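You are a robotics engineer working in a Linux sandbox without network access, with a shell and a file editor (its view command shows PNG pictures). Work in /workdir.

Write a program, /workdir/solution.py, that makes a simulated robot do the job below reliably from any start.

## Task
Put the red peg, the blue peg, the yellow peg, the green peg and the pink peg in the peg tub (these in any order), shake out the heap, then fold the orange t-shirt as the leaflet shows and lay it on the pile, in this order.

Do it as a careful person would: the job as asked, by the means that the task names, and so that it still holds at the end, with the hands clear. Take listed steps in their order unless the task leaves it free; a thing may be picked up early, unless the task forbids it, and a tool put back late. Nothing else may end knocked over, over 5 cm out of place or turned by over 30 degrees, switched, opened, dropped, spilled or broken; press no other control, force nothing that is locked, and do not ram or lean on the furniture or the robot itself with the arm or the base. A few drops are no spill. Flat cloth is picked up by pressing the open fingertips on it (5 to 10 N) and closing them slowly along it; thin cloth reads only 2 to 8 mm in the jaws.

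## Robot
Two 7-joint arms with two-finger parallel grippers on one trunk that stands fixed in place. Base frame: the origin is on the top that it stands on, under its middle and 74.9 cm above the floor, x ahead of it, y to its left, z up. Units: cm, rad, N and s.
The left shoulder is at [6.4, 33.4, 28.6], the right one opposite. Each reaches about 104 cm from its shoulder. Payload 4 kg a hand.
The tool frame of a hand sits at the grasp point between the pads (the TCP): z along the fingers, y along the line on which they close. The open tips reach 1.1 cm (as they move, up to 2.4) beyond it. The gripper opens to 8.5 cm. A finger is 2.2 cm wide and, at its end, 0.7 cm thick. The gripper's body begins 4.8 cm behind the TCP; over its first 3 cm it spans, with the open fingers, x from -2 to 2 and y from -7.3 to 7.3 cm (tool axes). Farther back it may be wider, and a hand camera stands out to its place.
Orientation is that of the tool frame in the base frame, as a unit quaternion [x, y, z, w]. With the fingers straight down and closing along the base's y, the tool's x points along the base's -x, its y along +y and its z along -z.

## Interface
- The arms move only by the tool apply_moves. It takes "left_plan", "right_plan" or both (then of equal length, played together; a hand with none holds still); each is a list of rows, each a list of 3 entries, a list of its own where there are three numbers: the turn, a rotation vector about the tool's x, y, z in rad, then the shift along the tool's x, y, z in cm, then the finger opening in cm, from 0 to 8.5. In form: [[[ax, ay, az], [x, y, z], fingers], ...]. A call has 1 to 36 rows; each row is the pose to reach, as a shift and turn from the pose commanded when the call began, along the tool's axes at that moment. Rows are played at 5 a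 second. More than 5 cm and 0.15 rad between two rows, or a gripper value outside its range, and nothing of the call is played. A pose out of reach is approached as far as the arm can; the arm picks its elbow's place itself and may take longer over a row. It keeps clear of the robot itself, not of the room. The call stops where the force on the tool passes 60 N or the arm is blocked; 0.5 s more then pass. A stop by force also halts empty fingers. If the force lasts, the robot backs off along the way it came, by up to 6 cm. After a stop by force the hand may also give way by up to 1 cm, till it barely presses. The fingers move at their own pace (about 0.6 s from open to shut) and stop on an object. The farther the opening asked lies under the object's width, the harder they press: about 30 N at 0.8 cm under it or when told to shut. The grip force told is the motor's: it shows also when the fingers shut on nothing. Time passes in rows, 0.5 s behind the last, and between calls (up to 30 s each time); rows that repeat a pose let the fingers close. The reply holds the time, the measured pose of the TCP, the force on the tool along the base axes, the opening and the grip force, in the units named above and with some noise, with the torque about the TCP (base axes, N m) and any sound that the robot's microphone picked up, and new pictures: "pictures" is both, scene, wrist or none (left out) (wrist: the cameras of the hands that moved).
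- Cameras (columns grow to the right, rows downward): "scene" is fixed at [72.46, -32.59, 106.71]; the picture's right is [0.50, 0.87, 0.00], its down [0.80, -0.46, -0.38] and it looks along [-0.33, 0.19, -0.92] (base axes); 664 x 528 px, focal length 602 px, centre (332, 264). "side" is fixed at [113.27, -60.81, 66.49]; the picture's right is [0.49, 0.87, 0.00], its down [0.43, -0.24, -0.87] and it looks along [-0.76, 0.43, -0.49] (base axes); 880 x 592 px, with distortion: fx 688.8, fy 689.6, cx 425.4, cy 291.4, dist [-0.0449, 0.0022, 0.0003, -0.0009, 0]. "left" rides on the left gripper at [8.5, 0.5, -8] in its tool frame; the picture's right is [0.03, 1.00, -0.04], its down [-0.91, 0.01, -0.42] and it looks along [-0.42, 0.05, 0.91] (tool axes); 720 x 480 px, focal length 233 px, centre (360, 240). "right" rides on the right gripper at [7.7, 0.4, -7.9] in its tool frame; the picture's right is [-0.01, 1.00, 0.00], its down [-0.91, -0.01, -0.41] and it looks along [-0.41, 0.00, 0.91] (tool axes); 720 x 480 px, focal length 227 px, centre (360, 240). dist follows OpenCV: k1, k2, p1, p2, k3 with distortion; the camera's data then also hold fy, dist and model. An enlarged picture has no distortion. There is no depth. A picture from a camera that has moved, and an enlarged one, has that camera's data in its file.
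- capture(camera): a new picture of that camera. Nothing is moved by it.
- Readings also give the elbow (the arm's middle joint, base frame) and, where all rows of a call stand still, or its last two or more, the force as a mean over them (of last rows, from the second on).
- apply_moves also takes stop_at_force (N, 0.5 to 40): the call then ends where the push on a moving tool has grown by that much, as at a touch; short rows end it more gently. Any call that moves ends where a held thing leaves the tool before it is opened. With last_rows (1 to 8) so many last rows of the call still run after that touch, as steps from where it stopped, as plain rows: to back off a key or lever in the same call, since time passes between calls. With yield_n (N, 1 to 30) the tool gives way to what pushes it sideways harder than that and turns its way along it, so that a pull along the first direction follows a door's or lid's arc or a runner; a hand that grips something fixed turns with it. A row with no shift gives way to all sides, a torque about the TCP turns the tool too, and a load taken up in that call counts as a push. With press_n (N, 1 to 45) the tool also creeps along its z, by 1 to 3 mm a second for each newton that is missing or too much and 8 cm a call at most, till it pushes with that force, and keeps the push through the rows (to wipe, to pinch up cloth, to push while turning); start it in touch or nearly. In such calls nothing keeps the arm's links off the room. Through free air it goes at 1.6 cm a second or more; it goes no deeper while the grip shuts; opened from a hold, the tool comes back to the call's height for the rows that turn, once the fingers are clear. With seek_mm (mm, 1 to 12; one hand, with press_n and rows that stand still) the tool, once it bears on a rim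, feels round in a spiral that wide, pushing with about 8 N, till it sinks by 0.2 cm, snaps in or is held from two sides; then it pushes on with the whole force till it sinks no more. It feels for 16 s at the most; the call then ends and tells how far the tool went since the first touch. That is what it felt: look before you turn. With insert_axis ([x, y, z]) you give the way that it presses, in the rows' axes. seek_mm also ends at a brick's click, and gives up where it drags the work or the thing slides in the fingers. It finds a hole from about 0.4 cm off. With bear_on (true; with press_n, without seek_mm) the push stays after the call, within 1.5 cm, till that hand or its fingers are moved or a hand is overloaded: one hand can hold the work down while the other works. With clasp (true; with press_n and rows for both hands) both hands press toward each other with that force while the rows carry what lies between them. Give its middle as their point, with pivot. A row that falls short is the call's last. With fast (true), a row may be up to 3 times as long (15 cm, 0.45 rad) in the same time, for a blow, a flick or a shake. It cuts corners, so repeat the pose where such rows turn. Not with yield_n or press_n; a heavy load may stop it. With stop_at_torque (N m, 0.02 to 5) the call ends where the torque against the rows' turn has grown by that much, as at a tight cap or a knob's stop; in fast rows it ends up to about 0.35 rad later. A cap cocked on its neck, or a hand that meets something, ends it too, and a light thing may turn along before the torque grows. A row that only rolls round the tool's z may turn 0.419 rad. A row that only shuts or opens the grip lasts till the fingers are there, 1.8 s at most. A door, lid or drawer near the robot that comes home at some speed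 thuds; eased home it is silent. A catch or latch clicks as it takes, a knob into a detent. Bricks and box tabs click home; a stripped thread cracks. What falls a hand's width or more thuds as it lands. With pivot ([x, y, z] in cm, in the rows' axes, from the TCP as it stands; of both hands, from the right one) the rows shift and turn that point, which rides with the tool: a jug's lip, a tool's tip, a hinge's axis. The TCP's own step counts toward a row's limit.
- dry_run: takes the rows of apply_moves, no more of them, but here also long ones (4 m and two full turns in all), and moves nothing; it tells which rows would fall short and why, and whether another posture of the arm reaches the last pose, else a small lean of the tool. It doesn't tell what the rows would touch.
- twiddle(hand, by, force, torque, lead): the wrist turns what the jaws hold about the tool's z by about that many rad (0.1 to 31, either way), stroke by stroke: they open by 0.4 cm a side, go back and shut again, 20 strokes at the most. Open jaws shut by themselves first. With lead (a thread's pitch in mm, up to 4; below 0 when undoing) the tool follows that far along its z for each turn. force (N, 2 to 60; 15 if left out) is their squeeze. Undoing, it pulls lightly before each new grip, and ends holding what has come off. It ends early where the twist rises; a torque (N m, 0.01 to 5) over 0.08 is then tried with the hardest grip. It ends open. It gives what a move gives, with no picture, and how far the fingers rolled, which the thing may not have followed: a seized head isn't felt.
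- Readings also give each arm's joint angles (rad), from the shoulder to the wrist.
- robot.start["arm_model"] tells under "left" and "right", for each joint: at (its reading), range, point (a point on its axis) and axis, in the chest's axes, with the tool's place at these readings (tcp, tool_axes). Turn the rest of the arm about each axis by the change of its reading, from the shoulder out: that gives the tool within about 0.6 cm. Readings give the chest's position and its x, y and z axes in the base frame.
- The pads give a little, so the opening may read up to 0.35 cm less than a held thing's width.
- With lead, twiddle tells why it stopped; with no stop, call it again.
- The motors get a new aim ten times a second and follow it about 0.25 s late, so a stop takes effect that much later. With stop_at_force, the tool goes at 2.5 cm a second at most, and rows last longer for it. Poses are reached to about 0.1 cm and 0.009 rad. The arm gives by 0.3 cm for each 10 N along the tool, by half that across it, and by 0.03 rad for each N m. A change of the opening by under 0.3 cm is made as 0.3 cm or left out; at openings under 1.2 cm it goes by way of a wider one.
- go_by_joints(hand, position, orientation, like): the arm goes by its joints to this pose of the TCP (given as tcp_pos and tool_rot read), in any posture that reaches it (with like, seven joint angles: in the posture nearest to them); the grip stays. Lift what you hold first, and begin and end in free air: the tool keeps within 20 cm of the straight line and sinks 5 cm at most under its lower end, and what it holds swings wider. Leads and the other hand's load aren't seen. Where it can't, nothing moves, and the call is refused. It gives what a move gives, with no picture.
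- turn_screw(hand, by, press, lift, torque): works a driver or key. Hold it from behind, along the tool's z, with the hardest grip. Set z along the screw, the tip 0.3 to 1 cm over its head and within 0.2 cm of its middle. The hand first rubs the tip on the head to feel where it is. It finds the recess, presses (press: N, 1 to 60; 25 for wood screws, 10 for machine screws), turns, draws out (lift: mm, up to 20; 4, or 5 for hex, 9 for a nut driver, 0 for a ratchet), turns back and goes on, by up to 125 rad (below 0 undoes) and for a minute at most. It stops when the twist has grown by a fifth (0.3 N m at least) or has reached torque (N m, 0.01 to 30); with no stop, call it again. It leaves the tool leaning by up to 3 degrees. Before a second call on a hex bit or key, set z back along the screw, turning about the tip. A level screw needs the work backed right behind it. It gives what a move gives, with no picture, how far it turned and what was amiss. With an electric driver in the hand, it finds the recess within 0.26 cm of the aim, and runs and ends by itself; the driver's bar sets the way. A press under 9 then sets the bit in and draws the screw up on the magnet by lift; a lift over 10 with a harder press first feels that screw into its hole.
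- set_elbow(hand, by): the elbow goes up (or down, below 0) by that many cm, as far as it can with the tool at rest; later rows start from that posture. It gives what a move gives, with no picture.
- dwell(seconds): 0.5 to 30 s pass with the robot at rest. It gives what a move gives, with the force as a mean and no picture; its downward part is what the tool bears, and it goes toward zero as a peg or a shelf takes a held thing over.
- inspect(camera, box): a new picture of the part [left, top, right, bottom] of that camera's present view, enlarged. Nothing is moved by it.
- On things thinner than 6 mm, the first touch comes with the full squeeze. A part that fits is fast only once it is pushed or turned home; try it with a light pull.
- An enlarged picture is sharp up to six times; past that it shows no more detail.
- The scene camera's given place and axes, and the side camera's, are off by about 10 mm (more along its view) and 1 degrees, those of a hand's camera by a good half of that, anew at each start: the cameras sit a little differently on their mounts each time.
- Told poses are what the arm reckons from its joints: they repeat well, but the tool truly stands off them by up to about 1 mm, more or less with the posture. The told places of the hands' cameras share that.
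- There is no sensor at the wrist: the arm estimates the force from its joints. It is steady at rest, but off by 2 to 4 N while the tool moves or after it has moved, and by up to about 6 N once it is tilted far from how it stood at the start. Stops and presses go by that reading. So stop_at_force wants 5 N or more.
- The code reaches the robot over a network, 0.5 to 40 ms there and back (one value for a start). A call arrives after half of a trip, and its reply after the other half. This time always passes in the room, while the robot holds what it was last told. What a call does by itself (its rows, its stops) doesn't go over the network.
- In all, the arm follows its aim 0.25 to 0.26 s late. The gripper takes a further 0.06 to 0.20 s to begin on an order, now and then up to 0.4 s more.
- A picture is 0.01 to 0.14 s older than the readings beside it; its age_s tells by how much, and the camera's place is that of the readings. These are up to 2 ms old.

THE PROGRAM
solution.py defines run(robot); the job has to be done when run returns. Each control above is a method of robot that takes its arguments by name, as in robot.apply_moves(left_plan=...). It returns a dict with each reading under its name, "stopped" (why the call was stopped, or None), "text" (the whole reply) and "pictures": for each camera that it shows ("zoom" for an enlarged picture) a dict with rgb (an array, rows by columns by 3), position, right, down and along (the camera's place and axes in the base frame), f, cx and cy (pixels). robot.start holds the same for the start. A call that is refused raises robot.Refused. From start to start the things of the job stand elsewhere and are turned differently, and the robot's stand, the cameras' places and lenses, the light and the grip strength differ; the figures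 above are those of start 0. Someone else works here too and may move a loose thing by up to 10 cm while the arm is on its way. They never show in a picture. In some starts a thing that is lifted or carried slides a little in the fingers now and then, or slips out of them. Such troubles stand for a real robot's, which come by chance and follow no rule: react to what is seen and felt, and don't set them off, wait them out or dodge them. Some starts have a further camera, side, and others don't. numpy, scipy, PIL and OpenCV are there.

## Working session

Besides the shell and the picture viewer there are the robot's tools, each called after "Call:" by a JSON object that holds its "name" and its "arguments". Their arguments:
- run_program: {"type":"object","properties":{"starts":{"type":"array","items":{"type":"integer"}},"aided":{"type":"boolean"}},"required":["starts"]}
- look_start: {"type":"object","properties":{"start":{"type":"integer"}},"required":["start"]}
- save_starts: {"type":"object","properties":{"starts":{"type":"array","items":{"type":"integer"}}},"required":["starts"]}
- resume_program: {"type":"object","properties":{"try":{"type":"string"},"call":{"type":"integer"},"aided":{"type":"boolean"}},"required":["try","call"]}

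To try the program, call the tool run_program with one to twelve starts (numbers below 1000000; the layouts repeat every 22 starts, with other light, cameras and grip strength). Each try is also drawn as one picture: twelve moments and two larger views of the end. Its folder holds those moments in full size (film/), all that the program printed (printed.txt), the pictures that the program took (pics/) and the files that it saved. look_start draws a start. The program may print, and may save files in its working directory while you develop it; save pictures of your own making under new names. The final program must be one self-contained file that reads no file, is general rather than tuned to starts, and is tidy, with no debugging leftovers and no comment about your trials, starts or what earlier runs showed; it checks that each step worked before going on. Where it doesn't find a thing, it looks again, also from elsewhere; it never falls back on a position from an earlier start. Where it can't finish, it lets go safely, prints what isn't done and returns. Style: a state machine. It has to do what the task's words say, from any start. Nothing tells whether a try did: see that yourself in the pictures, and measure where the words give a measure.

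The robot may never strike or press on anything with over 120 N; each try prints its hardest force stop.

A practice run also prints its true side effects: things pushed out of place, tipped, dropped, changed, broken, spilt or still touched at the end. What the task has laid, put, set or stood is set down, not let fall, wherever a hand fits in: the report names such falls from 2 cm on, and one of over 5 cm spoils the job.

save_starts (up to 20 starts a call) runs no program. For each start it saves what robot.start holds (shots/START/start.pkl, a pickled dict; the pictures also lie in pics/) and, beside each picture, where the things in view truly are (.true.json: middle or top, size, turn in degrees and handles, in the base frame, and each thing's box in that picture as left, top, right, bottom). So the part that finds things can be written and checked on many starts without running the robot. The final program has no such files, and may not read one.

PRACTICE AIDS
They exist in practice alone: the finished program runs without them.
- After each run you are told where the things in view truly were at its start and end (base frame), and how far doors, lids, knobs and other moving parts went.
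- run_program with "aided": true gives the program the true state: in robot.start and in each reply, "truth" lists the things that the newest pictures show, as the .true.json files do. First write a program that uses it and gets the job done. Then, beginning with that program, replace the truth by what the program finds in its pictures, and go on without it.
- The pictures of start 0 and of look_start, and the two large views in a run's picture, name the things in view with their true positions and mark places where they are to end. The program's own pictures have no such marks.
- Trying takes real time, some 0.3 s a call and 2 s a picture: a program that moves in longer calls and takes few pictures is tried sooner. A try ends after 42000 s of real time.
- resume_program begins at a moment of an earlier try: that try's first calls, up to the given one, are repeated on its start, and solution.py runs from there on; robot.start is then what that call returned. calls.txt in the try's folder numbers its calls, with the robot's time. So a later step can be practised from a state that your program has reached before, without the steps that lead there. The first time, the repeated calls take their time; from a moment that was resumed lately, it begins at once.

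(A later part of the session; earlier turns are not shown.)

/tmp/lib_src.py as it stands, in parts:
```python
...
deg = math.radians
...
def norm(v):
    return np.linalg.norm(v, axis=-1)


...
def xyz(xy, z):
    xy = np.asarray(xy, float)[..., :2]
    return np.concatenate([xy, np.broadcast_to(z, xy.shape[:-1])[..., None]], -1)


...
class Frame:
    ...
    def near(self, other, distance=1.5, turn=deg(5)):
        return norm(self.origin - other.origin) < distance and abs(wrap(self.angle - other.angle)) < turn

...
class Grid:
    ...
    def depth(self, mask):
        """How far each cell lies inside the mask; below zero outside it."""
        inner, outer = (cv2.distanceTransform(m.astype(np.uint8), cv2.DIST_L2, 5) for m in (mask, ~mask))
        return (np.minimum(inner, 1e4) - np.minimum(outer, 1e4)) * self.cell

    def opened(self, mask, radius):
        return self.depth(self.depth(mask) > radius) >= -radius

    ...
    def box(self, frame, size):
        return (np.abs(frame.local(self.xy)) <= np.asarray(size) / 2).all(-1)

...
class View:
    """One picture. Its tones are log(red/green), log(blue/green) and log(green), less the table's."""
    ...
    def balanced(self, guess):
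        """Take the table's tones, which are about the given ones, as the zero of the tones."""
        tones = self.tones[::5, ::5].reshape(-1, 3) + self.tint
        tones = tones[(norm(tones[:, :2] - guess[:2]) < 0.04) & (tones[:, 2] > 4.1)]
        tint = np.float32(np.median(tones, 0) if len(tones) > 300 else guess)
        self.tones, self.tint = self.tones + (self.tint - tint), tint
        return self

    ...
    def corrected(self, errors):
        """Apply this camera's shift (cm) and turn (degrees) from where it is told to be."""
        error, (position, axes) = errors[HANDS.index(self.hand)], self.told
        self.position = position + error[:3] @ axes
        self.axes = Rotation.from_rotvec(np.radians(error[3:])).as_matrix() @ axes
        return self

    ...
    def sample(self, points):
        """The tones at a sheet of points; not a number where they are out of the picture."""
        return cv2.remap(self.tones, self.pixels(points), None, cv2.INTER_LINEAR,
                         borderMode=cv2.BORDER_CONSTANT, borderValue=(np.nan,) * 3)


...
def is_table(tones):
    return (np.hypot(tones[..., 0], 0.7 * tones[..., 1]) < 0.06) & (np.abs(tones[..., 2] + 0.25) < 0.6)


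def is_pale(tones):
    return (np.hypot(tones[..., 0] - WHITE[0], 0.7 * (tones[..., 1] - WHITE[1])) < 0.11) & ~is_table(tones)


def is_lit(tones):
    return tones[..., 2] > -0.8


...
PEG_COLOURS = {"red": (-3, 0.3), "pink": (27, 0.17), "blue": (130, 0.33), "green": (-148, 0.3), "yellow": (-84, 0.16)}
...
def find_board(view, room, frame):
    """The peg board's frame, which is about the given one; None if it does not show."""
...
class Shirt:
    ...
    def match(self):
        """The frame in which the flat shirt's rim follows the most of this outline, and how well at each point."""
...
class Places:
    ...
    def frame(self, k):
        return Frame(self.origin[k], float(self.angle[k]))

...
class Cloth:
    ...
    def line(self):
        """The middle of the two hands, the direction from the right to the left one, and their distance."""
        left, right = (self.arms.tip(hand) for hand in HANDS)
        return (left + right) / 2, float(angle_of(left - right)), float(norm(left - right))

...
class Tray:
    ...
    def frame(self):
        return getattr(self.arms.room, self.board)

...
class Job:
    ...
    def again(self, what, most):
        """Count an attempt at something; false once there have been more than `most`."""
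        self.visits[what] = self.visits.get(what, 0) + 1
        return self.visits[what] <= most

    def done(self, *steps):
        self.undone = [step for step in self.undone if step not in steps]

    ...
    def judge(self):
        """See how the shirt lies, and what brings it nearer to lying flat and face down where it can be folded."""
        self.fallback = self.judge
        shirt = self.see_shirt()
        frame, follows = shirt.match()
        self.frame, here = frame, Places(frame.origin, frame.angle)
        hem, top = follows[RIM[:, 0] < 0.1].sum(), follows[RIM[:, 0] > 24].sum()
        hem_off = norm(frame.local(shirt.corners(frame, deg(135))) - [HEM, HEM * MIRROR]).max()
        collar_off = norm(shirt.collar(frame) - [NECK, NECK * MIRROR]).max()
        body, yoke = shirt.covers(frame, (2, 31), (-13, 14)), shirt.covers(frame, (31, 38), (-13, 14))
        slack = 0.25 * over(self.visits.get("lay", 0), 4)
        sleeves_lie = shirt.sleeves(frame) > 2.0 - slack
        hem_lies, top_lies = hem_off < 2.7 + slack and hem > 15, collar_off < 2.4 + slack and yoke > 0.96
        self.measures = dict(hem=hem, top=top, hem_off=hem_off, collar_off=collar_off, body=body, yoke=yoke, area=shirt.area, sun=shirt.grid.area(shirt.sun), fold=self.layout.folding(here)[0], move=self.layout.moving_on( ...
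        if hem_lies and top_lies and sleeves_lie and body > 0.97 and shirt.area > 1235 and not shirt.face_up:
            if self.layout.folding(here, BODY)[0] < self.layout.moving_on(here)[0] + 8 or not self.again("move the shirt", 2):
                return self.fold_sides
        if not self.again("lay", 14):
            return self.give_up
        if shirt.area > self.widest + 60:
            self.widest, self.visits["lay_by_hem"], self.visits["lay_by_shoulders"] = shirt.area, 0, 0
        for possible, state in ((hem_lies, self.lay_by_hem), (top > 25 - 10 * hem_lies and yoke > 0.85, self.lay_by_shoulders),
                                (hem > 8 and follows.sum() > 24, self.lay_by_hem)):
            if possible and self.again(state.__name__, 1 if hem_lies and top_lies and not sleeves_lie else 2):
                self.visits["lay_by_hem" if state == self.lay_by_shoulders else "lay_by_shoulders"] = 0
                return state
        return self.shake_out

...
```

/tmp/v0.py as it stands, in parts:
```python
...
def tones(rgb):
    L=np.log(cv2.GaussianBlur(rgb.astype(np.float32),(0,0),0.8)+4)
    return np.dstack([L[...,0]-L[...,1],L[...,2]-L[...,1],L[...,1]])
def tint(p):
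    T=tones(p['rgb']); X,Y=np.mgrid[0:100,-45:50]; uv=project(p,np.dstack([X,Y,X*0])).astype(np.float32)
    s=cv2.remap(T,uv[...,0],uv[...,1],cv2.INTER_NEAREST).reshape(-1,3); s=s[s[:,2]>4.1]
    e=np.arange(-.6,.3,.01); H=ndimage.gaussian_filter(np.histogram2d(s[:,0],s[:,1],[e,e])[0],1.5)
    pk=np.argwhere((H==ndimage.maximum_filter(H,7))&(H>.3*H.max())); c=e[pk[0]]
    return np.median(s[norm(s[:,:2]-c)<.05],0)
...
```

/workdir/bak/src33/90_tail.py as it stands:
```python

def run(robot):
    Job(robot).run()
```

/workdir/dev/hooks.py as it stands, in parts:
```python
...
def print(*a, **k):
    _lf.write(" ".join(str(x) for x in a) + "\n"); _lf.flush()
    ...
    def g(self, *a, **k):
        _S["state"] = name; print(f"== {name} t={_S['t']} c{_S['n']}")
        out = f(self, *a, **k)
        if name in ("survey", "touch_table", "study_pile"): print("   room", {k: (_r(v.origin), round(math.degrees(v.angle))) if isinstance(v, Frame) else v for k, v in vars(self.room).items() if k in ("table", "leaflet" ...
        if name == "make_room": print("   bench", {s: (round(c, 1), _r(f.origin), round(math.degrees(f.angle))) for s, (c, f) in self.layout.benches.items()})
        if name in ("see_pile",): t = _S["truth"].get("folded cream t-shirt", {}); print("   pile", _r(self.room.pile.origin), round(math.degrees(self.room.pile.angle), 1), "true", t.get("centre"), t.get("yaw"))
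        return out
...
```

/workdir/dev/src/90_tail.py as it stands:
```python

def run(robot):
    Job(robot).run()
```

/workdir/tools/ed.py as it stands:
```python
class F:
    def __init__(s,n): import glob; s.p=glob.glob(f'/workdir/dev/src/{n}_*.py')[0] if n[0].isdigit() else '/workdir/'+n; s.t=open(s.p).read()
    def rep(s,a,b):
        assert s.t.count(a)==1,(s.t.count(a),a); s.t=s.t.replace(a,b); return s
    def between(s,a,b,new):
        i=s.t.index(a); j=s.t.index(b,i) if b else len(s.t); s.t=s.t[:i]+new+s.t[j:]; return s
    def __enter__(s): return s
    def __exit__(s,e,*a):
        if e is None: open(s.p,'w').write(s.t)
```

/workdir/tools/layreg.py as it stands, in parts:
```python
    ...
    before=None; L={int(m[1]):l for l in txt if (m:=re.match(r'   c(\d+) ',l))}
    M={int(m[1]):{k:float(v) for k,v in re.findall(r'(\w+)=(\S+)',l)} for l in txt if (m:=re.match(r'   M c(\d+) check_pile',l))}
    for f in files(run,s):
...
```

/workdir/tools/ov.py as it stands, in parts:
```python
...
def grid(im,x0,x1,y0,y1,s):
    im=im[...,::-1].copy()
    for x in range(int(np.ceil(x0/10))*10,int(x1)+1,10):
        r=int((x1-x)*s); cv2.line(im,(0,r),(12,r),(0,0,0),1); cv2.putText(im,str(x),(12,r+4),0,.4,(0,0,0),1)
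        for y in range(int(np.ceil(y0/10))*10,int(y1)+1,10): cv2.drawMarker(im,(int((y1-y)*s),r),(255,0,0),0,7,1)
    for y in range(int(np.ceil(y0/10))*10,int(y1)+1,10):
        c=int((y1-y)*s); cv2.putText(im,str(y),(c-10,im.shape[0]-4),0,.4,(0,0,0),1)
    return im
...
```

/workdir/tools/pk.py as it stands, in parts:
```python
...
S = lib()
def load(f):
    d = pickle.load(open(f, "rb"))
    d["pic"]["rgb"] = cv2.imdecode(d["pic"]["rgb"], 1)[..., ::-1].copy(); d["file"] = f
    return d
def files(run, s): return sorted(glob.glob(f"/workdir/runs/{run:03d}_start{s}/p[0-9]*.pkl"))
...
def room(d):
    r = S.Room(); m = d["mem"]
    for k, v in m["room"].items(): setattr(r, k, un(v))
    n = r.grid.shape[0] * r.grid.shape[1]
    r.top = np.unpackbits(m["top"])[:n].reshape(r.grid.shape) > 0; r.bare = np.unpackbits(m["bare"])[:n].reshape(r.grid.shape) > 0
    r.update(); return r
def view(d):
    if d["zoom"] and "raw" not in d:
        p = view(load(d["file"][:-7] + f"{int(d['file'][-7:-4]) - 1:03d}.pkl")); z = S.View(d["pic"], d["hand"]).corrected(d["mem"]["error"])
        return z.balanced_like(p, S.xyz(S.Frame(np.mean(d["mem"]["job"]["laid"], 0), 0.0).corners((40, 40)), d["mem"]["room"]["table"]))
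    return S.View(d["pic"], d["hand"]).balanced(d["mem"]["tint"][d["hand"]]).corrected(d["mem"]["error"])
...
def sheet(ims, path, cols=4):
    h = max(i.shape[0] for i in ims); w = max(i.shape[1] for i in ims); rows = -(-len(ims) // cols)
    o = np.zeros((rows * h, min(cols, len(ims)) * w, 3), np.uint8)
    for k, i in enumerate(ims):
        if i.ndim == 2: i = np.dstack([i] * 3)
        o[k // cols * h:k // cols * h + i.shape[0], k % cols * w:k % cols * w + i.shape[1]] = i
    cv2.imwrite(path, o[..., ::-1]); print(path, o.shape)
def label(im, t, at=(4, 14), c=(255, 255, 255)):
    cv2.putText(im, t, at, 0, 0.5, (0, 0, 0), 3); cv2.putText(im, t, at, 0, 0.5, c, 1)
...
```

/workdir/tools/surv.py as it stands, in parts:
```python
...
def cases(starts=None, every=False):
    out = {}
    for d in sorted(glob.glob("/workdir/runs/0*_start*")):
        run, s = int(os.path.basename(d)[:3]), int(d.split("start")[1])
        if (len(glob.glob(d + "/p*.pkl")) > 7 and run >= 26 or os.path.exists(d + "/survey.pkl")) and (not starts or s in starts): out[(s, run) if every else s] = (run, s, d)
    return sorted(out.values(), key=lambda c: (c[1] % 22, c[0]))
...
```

View /workdir/view/a.png

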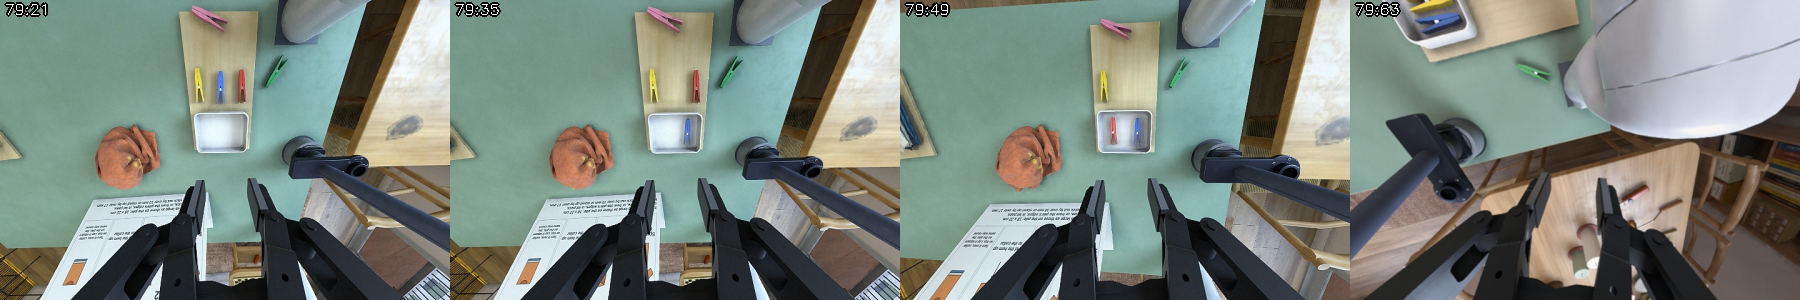

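```bash
cd /workdir && python3 - <<'E'
import sys,math; sys.path.insert(0,'tools')
from pk import *
ims=[]
for n in (21,35,49,63):
    d=load(f'runs/036_start79/p{n:03d}.pkl'); v=view(d); r=room(d)
    bare=S.xyz(r.grid.xy,r.table); t=v.sample(bare)[r.bare&(r.clear>3)]+v.tint; t=t[t[:,2]>4.1]
    print(n,d['mem']['tint'][d['hand']].round(3),v.tint.round(3),np.median(t,0).round(3))
    im=v.rgb.copy(); im[S.is_table(v.tones)]=(0,255,0); im[S.is_pale(v.tones)]=(0,0,255); ims.append(cv2.resize(im,(450,300)))
for f in files(36,79)[:6]:
    d0=load(f); v=S.View(d0['pic'],d0['hand']); t=v.sample(bare)[r.bare&(r.clear>3)]; t=t[t[:,2]>4.1]; print(d0['hand'],np.median(t,0).round(3))
sheet(ims,'view/a.png')
E
```

```text
21 [-0.225 -0.095  5.2  ] [-0.234 -0.097  5.062] [-0.227 -0.094  5.102]
35 [-0.225 -0.095  5.2  ] [-0.23  -0.095  5.057] [-0.226 -0.093  5.098]
49 [-0.225 -0.095  5.2  ] [-0.233 -0.095  5.049] [-0.228 -0.093  5.08 ]
63 [-0.135 -0.105  5.2  ] [-0.157 -0.095  4.992] [-0.169 -0.083  5.059]
left [-0.219 -0.099  5.16 ]
right [-0.132 -0.115  4.998]
left [-0.225 -0.098  5.047]
right [-0.128 -0.112  5.151]
left [-0.243 -0.091  4.993]
right [-0.137 -0.095  5.125]
view/a.png (300, 1800, 3)
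```

View /workdir/view/a.png

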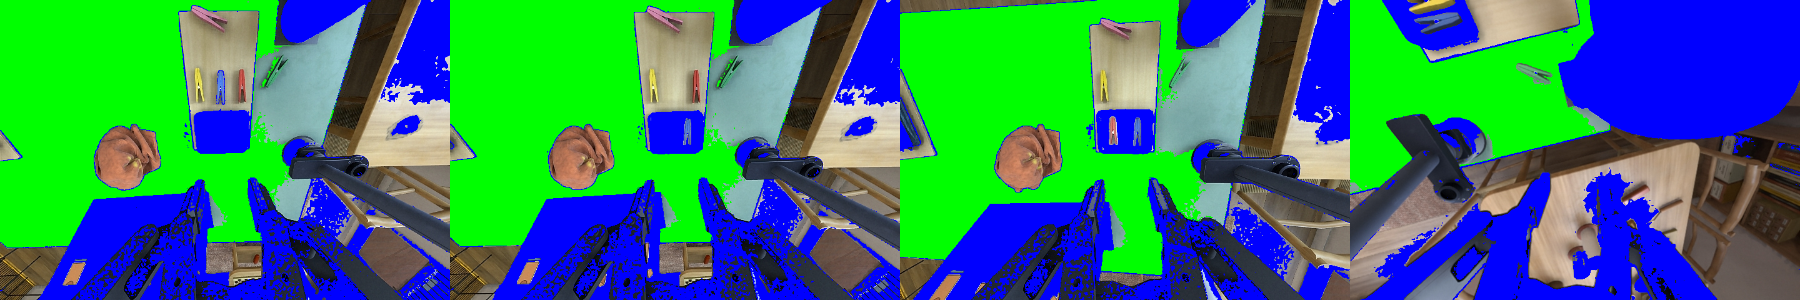

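```bash
cd /workdir/tools && cat > tones.py <<'E'
from pk import *
from surv import cases
H={k:np.zeros((200,200)) for k in ('bare','cream','wood','leaf','tub')}; rows=[]; e=np.linspace(-0.4,0.6,201),np.linspace(-0.5,0.5,201); keep={}
for run,s,dd in cases():
    if run<26 or s%22==16: continue
    fs=files(run,s); d8=pickle.load(open(fs[8],'rb')); r=room(d8); per={k:[] for k in H}
    for f in fs[:8]:
        d=load(f); v=S.View(d['pic'],d['hand']).balanced(d8['mem']['tint'][d['hand']]).corrected(d8['mem']['error']); g=r.grid
        if d['state']=='survey' and f not in fs[2:6]: continue
        away=(r.clear>6)&(r.inland>3)&(g.depth(r.bare)>3)&(np.min([S.norm(g.xy-p) for p in S.POSTS],0)>9)&~g.box(r.leaflet,np.add(S.LEAFLET,40))
        for k,m,z in (('bare',away,0),('cream',g.box(r.pile,(16,14)),5),('wood',g.box(r.board,(28,13))&~g.box(r.tub,(22,20)),1),('leaf',g.box(r.leaflet,(30,10)),4),('tub',g.box(r.tub,(12,9)),4.5)):
            t=v.sample(S.xyz(g.xy,r.table+z))[m]; t=t[S.is_lit(t)]; per[k].append(t)
    keep[s]={k:np.concatenate(t) for k,t in per.items()}
    for k,t in keep[s].items():
        if len(t): H[k]=np.maximum(H[k],S.ndimage.gaussian_filter(np.histogram2d(t[:,0],t[:,1],e)[0],1)/len(t))
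pickle.dump(keep,open('/tmp/tones.pkl','wb'))
ims=[]
for k,h in H.items():
    im=cv2.applyColorMap(np.uint8(np.clip((np.log10(h.T[::-1]+1e-9)+4)/2.3,0,1)*255),cv2.COLORMAP_INFERNO)[...,::-1]; im=cv2.resize(im,(600,600),interpolation=0)
    for q in range(0,600,60): cv2.line(im,(q,0),(q,600),(60,60,60)); cv2.line(im,(0,q),(600,q),(60,60,60))
    cv2.ellipse(im,(240,300),(36,51),0,0,360,(0,255,0)); im=im[120:540,120:480].copy(); label(im,k); ims.append(im)
sheet(ims,'/workdir/view/a.png',5)
E
python3 tones.py
```

```text
/workdir/view/a.png (420, 1800, 3)
```

View /workdir/view/a.png

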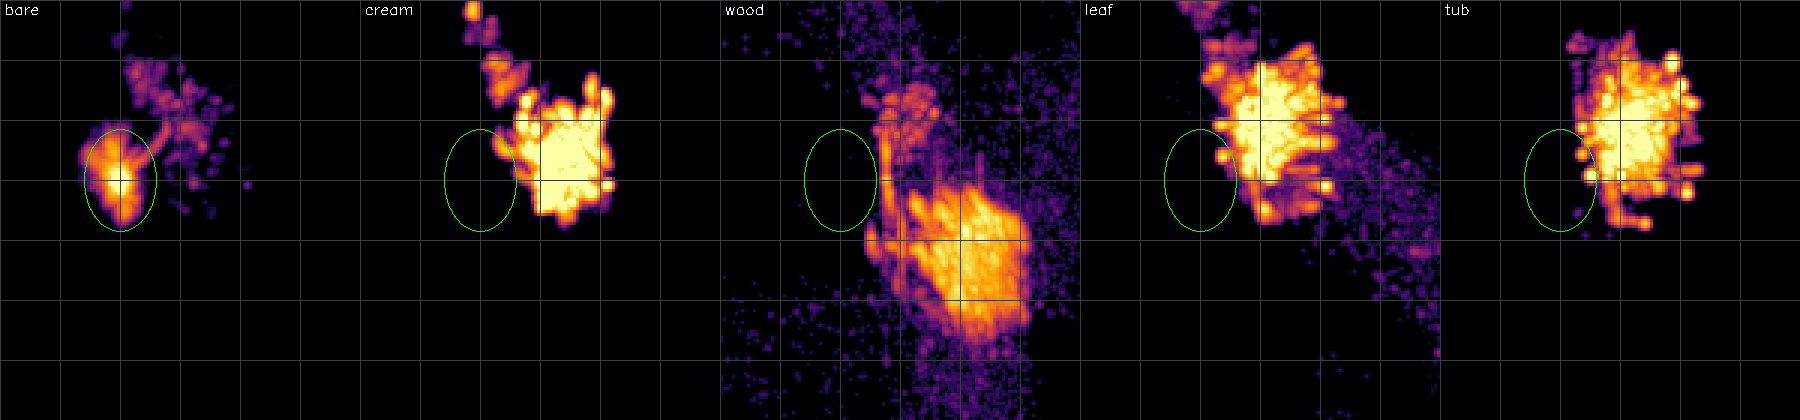

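```bash
cd /workdir && grep -n "is_table\|is_pale" dev/src/*.py | cut -c1-170
```

```text
dev/src/20_view.py:111:def is_table(tones):
dev/src/20_view.py:115:def is_pale(tones):
dev/src/20_view.py:116:    return (np.hypot(tones[..., 0] - WHITE[0], 0.7 * (tones[..., 1] - WHITE[1])) < 0.11) & ~is_table(tones)
dev/src/25_room.py:52:        green = share(is_table, 0.0)
dev/src/25_room.py:63:        pale, heap = share(is_pale, 3.5), heaps[0] if heaps else 0
dev/src/25_room.py:96:            best = frames[np.argmin(sum(is_table(view.sample(points)) @ weights for view in views)
dev/src/25_room.py:155:        cream = is_pale(tones) & (tones[..., 2] > -0.25) & room.grid.at(room.inland > -6, grid.xy)
dev/src/25_room.py:179:    wood = ~is_table(tones) & is_lit(tones) & grid.box(room.board, PEG_BOARD) & ~grid.box(room.tub, TUB)
dev/src/25_room.py:182:    steel = is_pale(tones) & is_lit(tones) & (tones[..., 1] > np.percentile(tones[wood, 1], 30) + 0.11)
dev/src/25_room.py:196:        wood = grid.closed(grid.opened(~is_table(tones) & (tones[..., 2] > -0.45), 0.5), 1.0)
dev/src/25_room.py:198:        unsure = is_pale(tones) | ~room.grid.at(room.top, grid.xy)
```

```bash
cd /workdir && python3 - <<'E'
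import sys; sys.path.insert(0,'tools')
from ed import F
with F('20') as f:
    f.rep("(np.hypot(tones[..., 0], 0.7 * tones[..., 1]) < 0.06)","(np.hypot(tones[..., 0] + 0.04, 0.75 * tones[..., 1]) < 0.1)")
with F('25') as f:
    f.rep("grid.opened(~is_table(tones) & (tones[..., 2] > -0.45), 0.5)","grid.opened((tones[..., 0] > 0.06) & (tones[..., 2] > -0.45), 0.5)")
with F('50') as f:
    f.rep('''        shift = 7.0 * (self.visits["survey"] - 1)
''','''        self.views, shift = [], 7.0 * (self.visits["survey"] - 1)
        self.visits["study pile"] = self.visits["look for pegs"] = 0
''')
    f.rep('''        doubts = self.visits.get("look for pegs", 0)
''','''        if not self.again("look for pegs", 5):
            return self.survey
        doubts = self.visits["look for pegs"] - 1
''')
    f.rep('''        room.board = find_board(view, room, room.board) or room.board
''','''        board = find_board(view, room, room.board)
        room.board = board if board and board.near(room.board, 12.0, deg(45)) else room.board
''')
    f.between("        if not (tub and (self.pegs or","    def take_peg",'''        if tub and len(self.stowed) == len(PEG_COLOURS):
            self.done("put the pegs in the tub")
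            return self.make_room
        if not (tub and self.pegs):
            return self.choose_peg
        self.peg = min(self.pegs.values(), key=lambda p: (self.visits.get(p.colour, 0), norm(p.frame.origin - tub.origin)))
        self.visits["look for pegs"] = 0
        return self.take_peg if self.again("peg", 16) else self.stop

''')
E
cat tools/seq.py | head -20; grep -E '^== (shake_out|lay_by)|M c[0-9]+ judge' runs/036_start76/log.txt | sed -E 's/ t=.*//; s/ sun=.* at/ at/' | cut -c1-150; python3 tools/seq.py 36 76
```

```text
"""tools/seq.py RUN starts...: a row of small top views per start"""
import sys; sys.path.insert(0,'/workdir/tools')
from pk import *
run=int(sys.argv[1]); rows=[]; N=int(os.environ.get('N',12)); C=float(os.environ.get('C',0.4))
for s in map(int,sys.argv[2:]):
    ims=[]
    for d in zooms(run,s):
        if d['state'] in ('shake_out','trail','lay_on_pile','slide_pile','see_pile') and not os.environ.get('ALL'): continue
        im,px=ortho(d,np.mean(d['mem']['job']['laid'],0),(64,64),C/2,0.3); im=cv2.resize(im,None,fx=.5,fy=.5,interpolation=cv2.INTER_AREA)
        label(im,f"{s}:{int(d['file'][-7:-4])} {d['state'][:5]}"); ims.append(im)
    rows+=ims+[ims[0]*0]*(-len(ims)%N) if ims else []
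sheet(rows,'/workdir/view/a.png',N)
== shake_out
   M c137 judge hem=0.304 top=25.2 hem_off=16.1 collar_off=7.11 body=0.538 yoke=0.519 area=754 at [69.0, -27.0] 107 open 0.51
== shake_out
   M c177 judge hem=19.7 top=0.238 hem_off=6.01 collar_off=15 body=0.65 yoke=0.185 area=788 at [45.0, 6.0] 328 open 0.54
== lay_by_hem
   M c190 judge hem=25.1 top=6.93 hem_off=1.42 collar_off=4.16 body=0.962 yoke=0.714 area=1023 at [56.0, 10.0] 258 open 0.69
== lay_by_hem
   M c203 judge hem=2.32e-12 top=38 hem_off=19.9 collar_off=1.94 body=0.659 yoke=1 area=1022 at [77.0, -8.0] 177 open 0.69
== lay_by_shoulders
   M c218 judge hem=24.5 top=9.54 hem_off=1.81 collar_off=3.95 body=0.969 yoke=0.81 area=1065 at [33.0, -10.0] 338 open 0.71
== lay_by_hem
   M c231 judge hem=27.9 top=3.26 hem_off=0.533 collar_off=3.35 body=0.99 yoke=0.82 area=1075 at [56.0, 10.0] 260 open 0.72
== lay_by_hem
   M c244 judge hem=28.8 top=5.95 hem_off=0.49 collar_off=2.85 body=0.992 yoke=0.81 area=1088 at [53.0, 11.0] 263 open 0.73
== lay_by_hem
   M c257 judge hem=25.8 top=1.99 hem_off=0.458 collar_off=3.35 body=0.994 yoke=0.751 area=1075 at [54.0, 10.0] 261 open 0.71
== lay_by_hem
   M c270 judge hem=29.5 top=1.77 hem_off=0.607 collar_off=3.69 body=0.995 yoke=0.751 area=1077 at [55.0, 10.0] 260 open 0.71
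== shake_out
   M c309 judge hem=27 top=4.44 hem_off=2.86 collar_off=19.2 body=0.651 yoke=0.0106 area=661 at [46.0, -3.0] 342 open 0.45
== lay_by_hem
   M c323 judge hem=25.8 top=0.986 hem_off=0.837 collar_off=5.54 body=0.985 yoke=0.55 area=1010 at [54.0, 10.0] 258 open 0.68
== lay_by_hem
   M c338 judge hem=30.5 top=1.64 hem_off=0.615 collar_off=5.65 body=0.972 yoke=0.709 area=1035 at [55.0, 13.0] 259 open 0.7
== lay_by_hem
   M c351 judge hem=28.2 top=0.238 hem_off=0.929 collar_off=4.99 body=0.977 yoke=0.661 area=1016 at [53.0, 11.0] 263 open 0.69
== shake_out
   M c391 judge hem=27.1 top=1.93 hem_off=1.76 collar_off=19.6 body=0.581 yoke=0.0159 area=689 at [46.0, 2.0] 341 open 0.47
== lay_by_hem
   M c406 judge hem=23.9 top=30.4 hem_off=2.03 collar_off=3.65 body=0.98 yoke=0.942 area=1222 at [54.0, 12.0] 258 open 0.81
/workdir/view/a.png (320, 1920, 3)
```

```bash
cd /workdir && N=8 C=0.27 python3 tools/seq.py 36 76 61; grep -E '^== (shake_out|lay_by)|M c[0-9]+ judge' runs/036_start61/log.txt | sed -E 's/ t=.*//; s/ sun=.* at/ at/; s/judge //; s/ open.*//' | tr '\n' ' ' | sed 's/   M/\nM/g' | cut -c1-170
```

```text
/workdir/view/a.png (1185, 1896, 3)
== shake_out 
M c162 hem=27.3 top=5.86 hem_off=2.74 collar_off=11.6 body=0.996 yoke=0.0423 area=1043 at [44.0, 7.0] 220 == lay_by_hem 
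M c178 hem=13.4 top=34.5 hem_off=1.37 collar_off=1.3 body=0.992 yoke=1 area=1284 at [34.0, -21.0] 106 == lay_by_shoulders 
M c197 hem=1.08e-138 top=26.1 hem_off=34.1 collar_off=11.3 body=0.0536 yoke=0.243 area=194 at [4.0, -5.0] 16 == shake_out 
M c243 hem=1.17e-26 top=41.8 hem_off=31.7 collar_off=1.7 body=0.356 yoke=1 area=752 at [52.0, 6.0] 208 == lay_by_shoulders 
M c256 hem=3.98e-128 top=22.4 hem_off=33.6 collar_off=11.6 body=0.0805 yoke=0.37 area=245 at [39.0, -51.0] 105 == shake_out 
M c295 hem=5.6 top=41 hem_off=26.9 collar_off=2.51 body=0.623 yoke=0.995 area=938 at [3.0, 2.0] 341 == lay_by_shoulders 
M c321 hem=13.7 top=21.4 hem_off=7.96 collar_off=5.01 body=0.843 yoke=0.931 area=1038 at [28.0, -14.0] 85 == lay_by_hem 
M c334 hem=11.2 top=38.8 hem_off=3.73 collar_off=2.02 body=0.991 yoke=1 area=1256 at [18.0, -25.0] 79 == lay_by_shoulders 
M c351 hem=10.5 top=29.8 hem_off=3.83 collar_off=0.846 body=0.783 yoke=0.566 area=916 at [21.0, -20.0] 66 == lay_by_hem 
M c364 hem=9.38 top=38.3 hem_off=4.21 collar_off=0.712 body=0.976 yoke=1 area=1270 at [20.0, -25.0] 77 == lay_by_shoulders 
M c381 hem=10.4 top=39.1 hem_off=7.49 collar_off=0.622 body=0.754 yoke=1 area=1041 at [21.0, -22.0] 69 == lay_by_shoulders 
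M c398 hem=4.18e-46 top=37.9 hem_off=34.8 collar_off=2.64 body=0.0421 yoke=0.54 area=317 at [21.0, -21.0] 69 == shake_out 
M c438 hem=6.57e-11 top=50.1 hem_off=26.8 collar_off=2.8 body=0.513 yoke=1 area=953 at [10.0, -23.0] 51 == lay_by_shoulders 
M c455 hem=4.21e-22 top=43.1 hem_off=28.4 collar_off=2.73 body=0.138 yoke=0.931 area=508 at [20.0, -21.0] 71 == lay_by_shoulders 
M c474 hem=22.9 top=39.1 hem_off=1.49 collar_off=3.62 body=0.997 yoke=0.995 area=1339 at [23.0, -21.0] 75 
```

View /workdir/view/a.png

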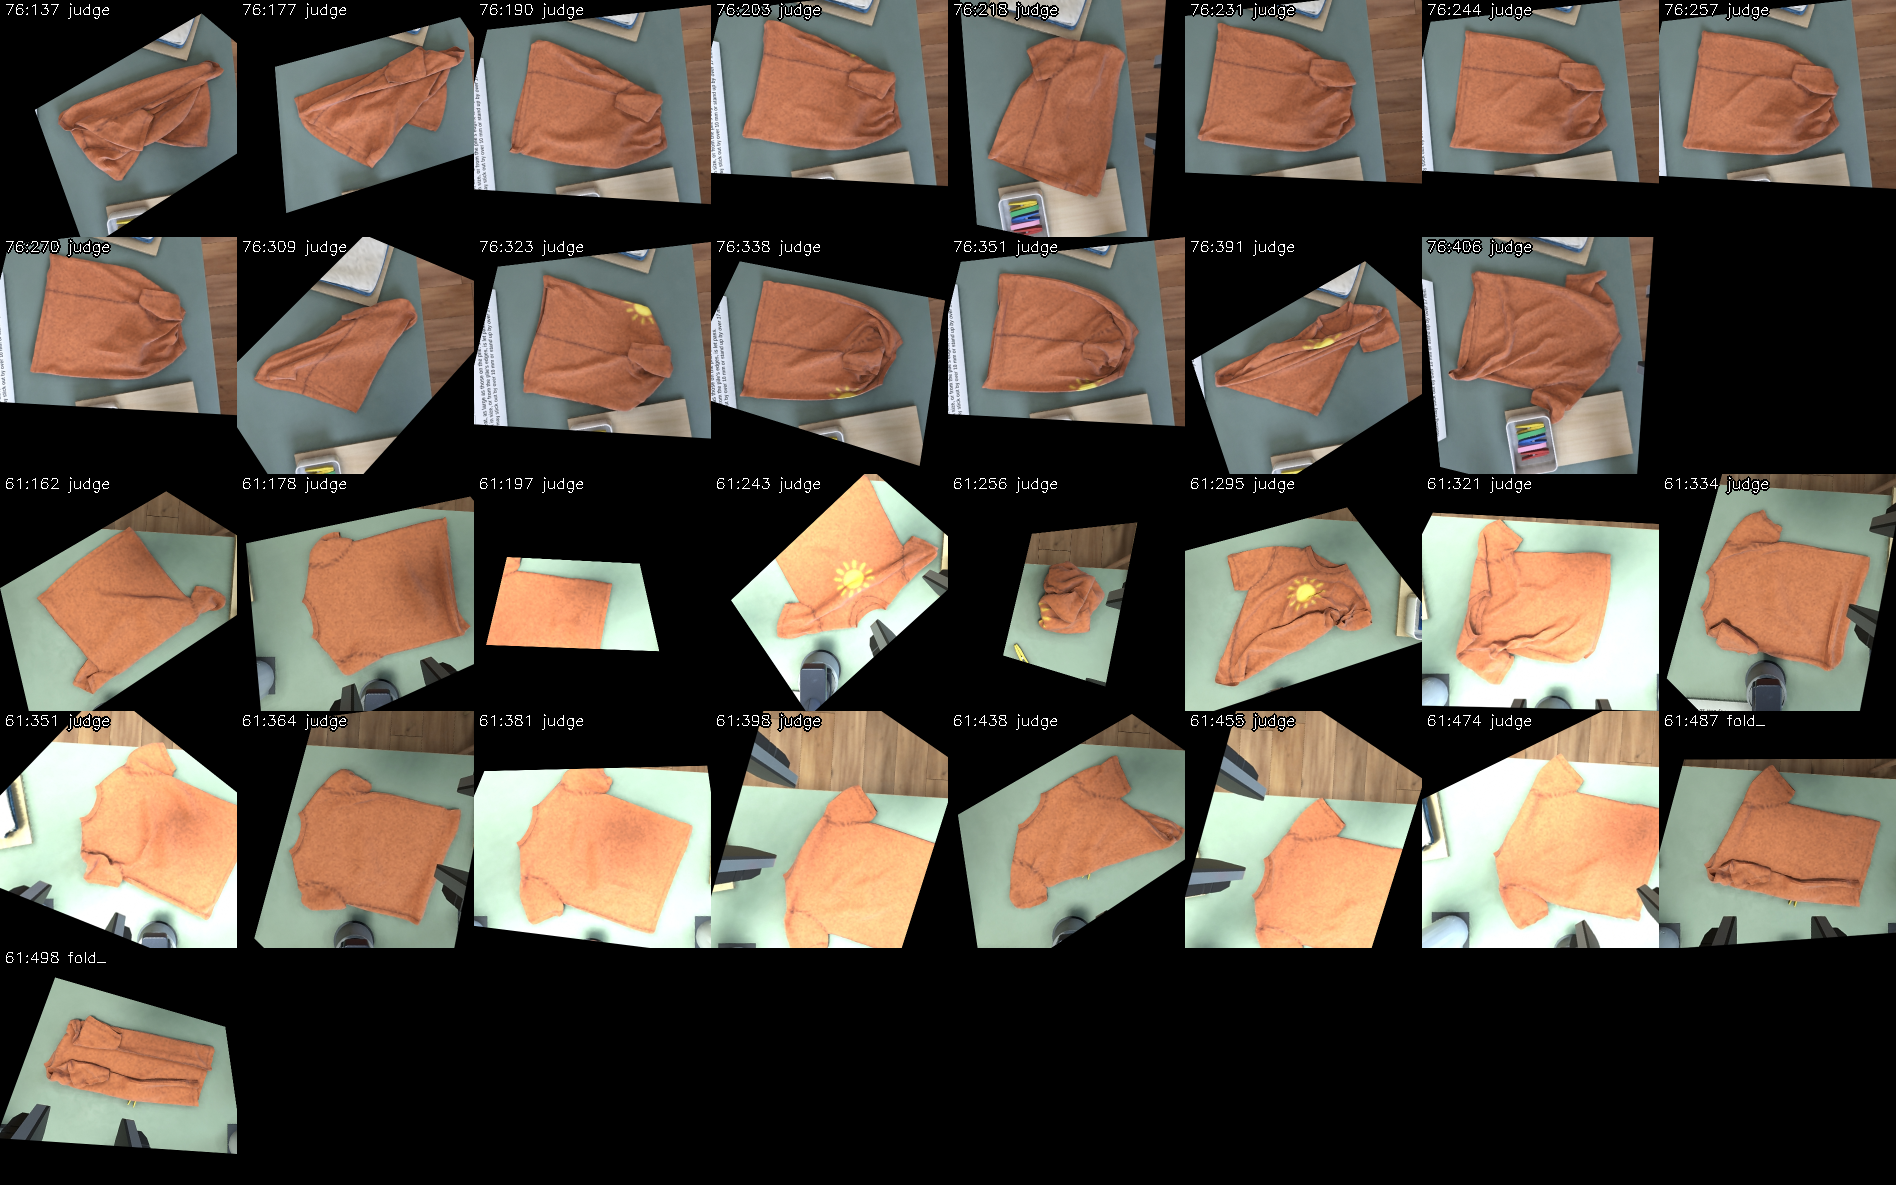

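```bash
cd /workdir && python3 - <<'E'
import sys,math,re; sys.path.insert(0,'tools')
from pk import *
last=None
for f in files(36,61)[6:]:
    d=pickle.load(open(f,'rb')); r=d['mem']['room']; y=d['truth'].get('yellow peg',{}).get('centre')
    if y!=last or 'peg' in d['state'] and int(f[-7:-4])<70: print(f[-7:-4],d['state'],d['hand'],y,'tub',r['tub'][1].round(1),round(math.degrees(r['tub'][2])),d['mem']['job']['stowed'])
    last=y
    if int(f[-7:-4])>260: break
for lf in sorted(glob.glob('runs/03[0-6]_*/log.txt')+glob.glob('runs/029_*/log.txt')):
    ev=[]
    for l in open(lf):
        if m:=re.match(r'== (shake_out|lay_by_hem|lay_by_shoulders|fold_sides)',l): ev.append({'shake_out':'X','lay_by_hem':'H','lay_by_shoulders':'S','fold_sides':'F'}[m[1]])
        elif ' judge hem=' in l: ev.append({k:float(v) for k,v in re.findall(r'(\w+)=(\S+)',l)})
    for a,m,b,n in zip(ev,ev[1:],ev[2:],ev[3:]):
        if a=='H' and isinstance(m,dict) and isinstance(n,dict) and m['hem']>15 and m['area']<1200: print(lf[5:-8].replace('_start',':'),f"{m['area']:.0f} top {m['top']:.0f} off {m['hem_off']:.1f} yoke {m['yoke']:.2f}",b,f"{n['area']:.0f}",end=' | ')
E
```

```text
019 study_pile right [31.5, -12.1, 1.4] tub [ 28.2 -17.4] 176 set()
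021 choose_peg right [31.5, -12.1, 1.4] tub [ 28.2 -17.4] 176 set()
023 take_peg left [31.5, -12.1, 1.4] tub [ 19.5 -16.5] 86 set()
029 choose_peg right [31.5, -12.1, 1.4] tub [ 19.5 -16.5] 86 set()
031 take_peg left [31.5, -12.1, 1.4] tub [ 19.4 -16.5] 86 set()
038 stow_peg left [31.5, -12.1, 1.4] tub [ 19.4 -16.5] 86 set()
041 stow_peg left [31.5, -12.1, 1.4] tub [ 18.3 -18.2] 0 set()
043 stow_peg left [31.5, -12.1, 1.4] tub [ 19.4 -16.9] 87 set()
049 choose_peg right [31.5, -12.1, 1.4] tub [ 19.4 -16.9] 87 {'red'}
051 take_peg left [31.5, -12.1, 1.4] tub [ 19.5 -16.7] 87 {'red'}
057 stow_peg left [20.4, -13.4, 12.2] tub [ 19.5 -16.7] 87 {'red'}
060 stow_peg left [28.8, 0.5, 12.2] tub [29.6 -2.8] 117 {'red'}
066 choose_peg right [27.7, 0.1, 0.5] tub [29.6 -2.8] 117 {'red', 'yellow'}
068 take_peg left [27.7, 0.1, 0.5] tub [ 19.4 -16.5] 88 {'red', 'yellow'}
134 trail right [27.4, 1.4, 0.5] tub [ 25.5 -40.8] 85 {'pink', 'yellow', 'green', 'red', 'blue'}
146 trail right [28.6, -8.2, 0.5] tub [ 25.5 -40.8] 85 {'pink', 'yellow', 'green', 'red', 'blue'}
159 judge right [28.3, -10.4, 0.5] tub [ 25.5 -40.8] 85 {'pink', 'yellow', 'green', 'red', 'blue'}
192 judge right [28.3, -10.2, 0.5] tub [ 25.5 -40.8] 85 {'pink', 'yellow', 'green', 'red', 'blue'}
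214 trail right [28.3, -6.4, 0.5] tub [ 25.5 -40.8] 85 {'pink', 'yellow', 'green', 'red', 'blue'}
225 trail right [28.3, -4.9, 0.5] tub [ 25.5 -40.8] 85 {'pink', 'yellow', 'green', 'red', 'blue'}
238 judge right [26.8, -5.2, 0.5] tub [ 25.5 -40.8] 85 {'pink', 'yellow', 'green', 'red', 'blue'}
269 trail right [26.6, -4.8, 0.5] tub [ 25.5 -40.8] 85 {'pink', 'yellow', 'green', 'red', 'blue'}
029:13 742 top 2 off 4.6 yoke 0.28 H 699 | 029:13 699 top 0 off 3.7 yoke 0.16 X 691 | 029:13 1038 top 14 off 6.9 yoke 0.71 H 1158 | 029:13 1158 top 8 off 0.7 yoke 0.81 X 545 | 029:13 654 top 0 off 4.6 yoke 0.00 H 1290 | 032:28 1167 top 27 off 3.5 yoke 0.94 S 1061 | 034:47 1125 top 18 off 1.9 yoke 0.94 H 1314 | 034:50 919 top 20 off 9.4 yoke 0.71 H 1305 | 035:67 773 top 8 off 1.6 yoke 0.12 H 742 | 035:70 996 top 26 off 2.4 yoke 0.74 H 1280 | 036:74 1182 top 29 off 5.3 yoke 0.99 S 1324 | 036:76 1023 top 7 off 1.4 yoke 0.71 H 1022 | 036:76 1075 top 3 off 0.5 yoke 0.82 H 1088 | 036:76 1088 top 6 off 0.5 yoke 0.81 H 1075 | 036:76 1075 top 2 off 0.5 yoke 0.75 H 1077 | 036:76 1077 top 2 off 0.6 yoke 0.75 X 661 | 036:76 1010 top 1 off 0.8 yoke 0.55 H 1035 | 036:76 1035 top 2 off 0.6 yoke 0.71 H 1016 | 036:76 1016 top 0 off 0.9 yoke 0.66 X 689 | 
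```

```bash
cd /workdir && ls && wc -l dev/src/* && cat build.sh && ls runs | tail -15
```

```text
bak
build.sh
dev
pics
runs
shots
solution.py
start0
tools
view
    94 dev/src/00_head.py
   463 dev/src/10_arms.py
   139 dev/src/20_view.py
    67 dev/src/22_eyes.py
   261 dev/src/25_room.py
   214 dev/src/30_shirt.py
    53 dev/src/35_layout.py
   273 dev/src/40_cloth.py
   261 dev/src/50_job.py
   184 dev/src/60_spread.py
   211 dev/src/70_fold.py
     3 dev/src/90_tail.py
  2223 total
#!/bin/sh
cd /workdir
if [ "$1" = final ]; then cat dev/src/*.py > solution.py; else cat dev/src/[0-8]*.py $EXTRA dev/src/90_tail.py dev/hooks.py $AFTER > solution.py; fi
python3 -c "import ast;ast.parse(open('/workdir/solution.py').read())"; wc -l solution.py
python3 tools/names.py
035_start85
035_start86
035_start87
036_start61
036_start73
036_start74
036_start75
036_start76
036_start77
036_start78
036_start79
036_start81
036_start82
036_start84
036_start89
```

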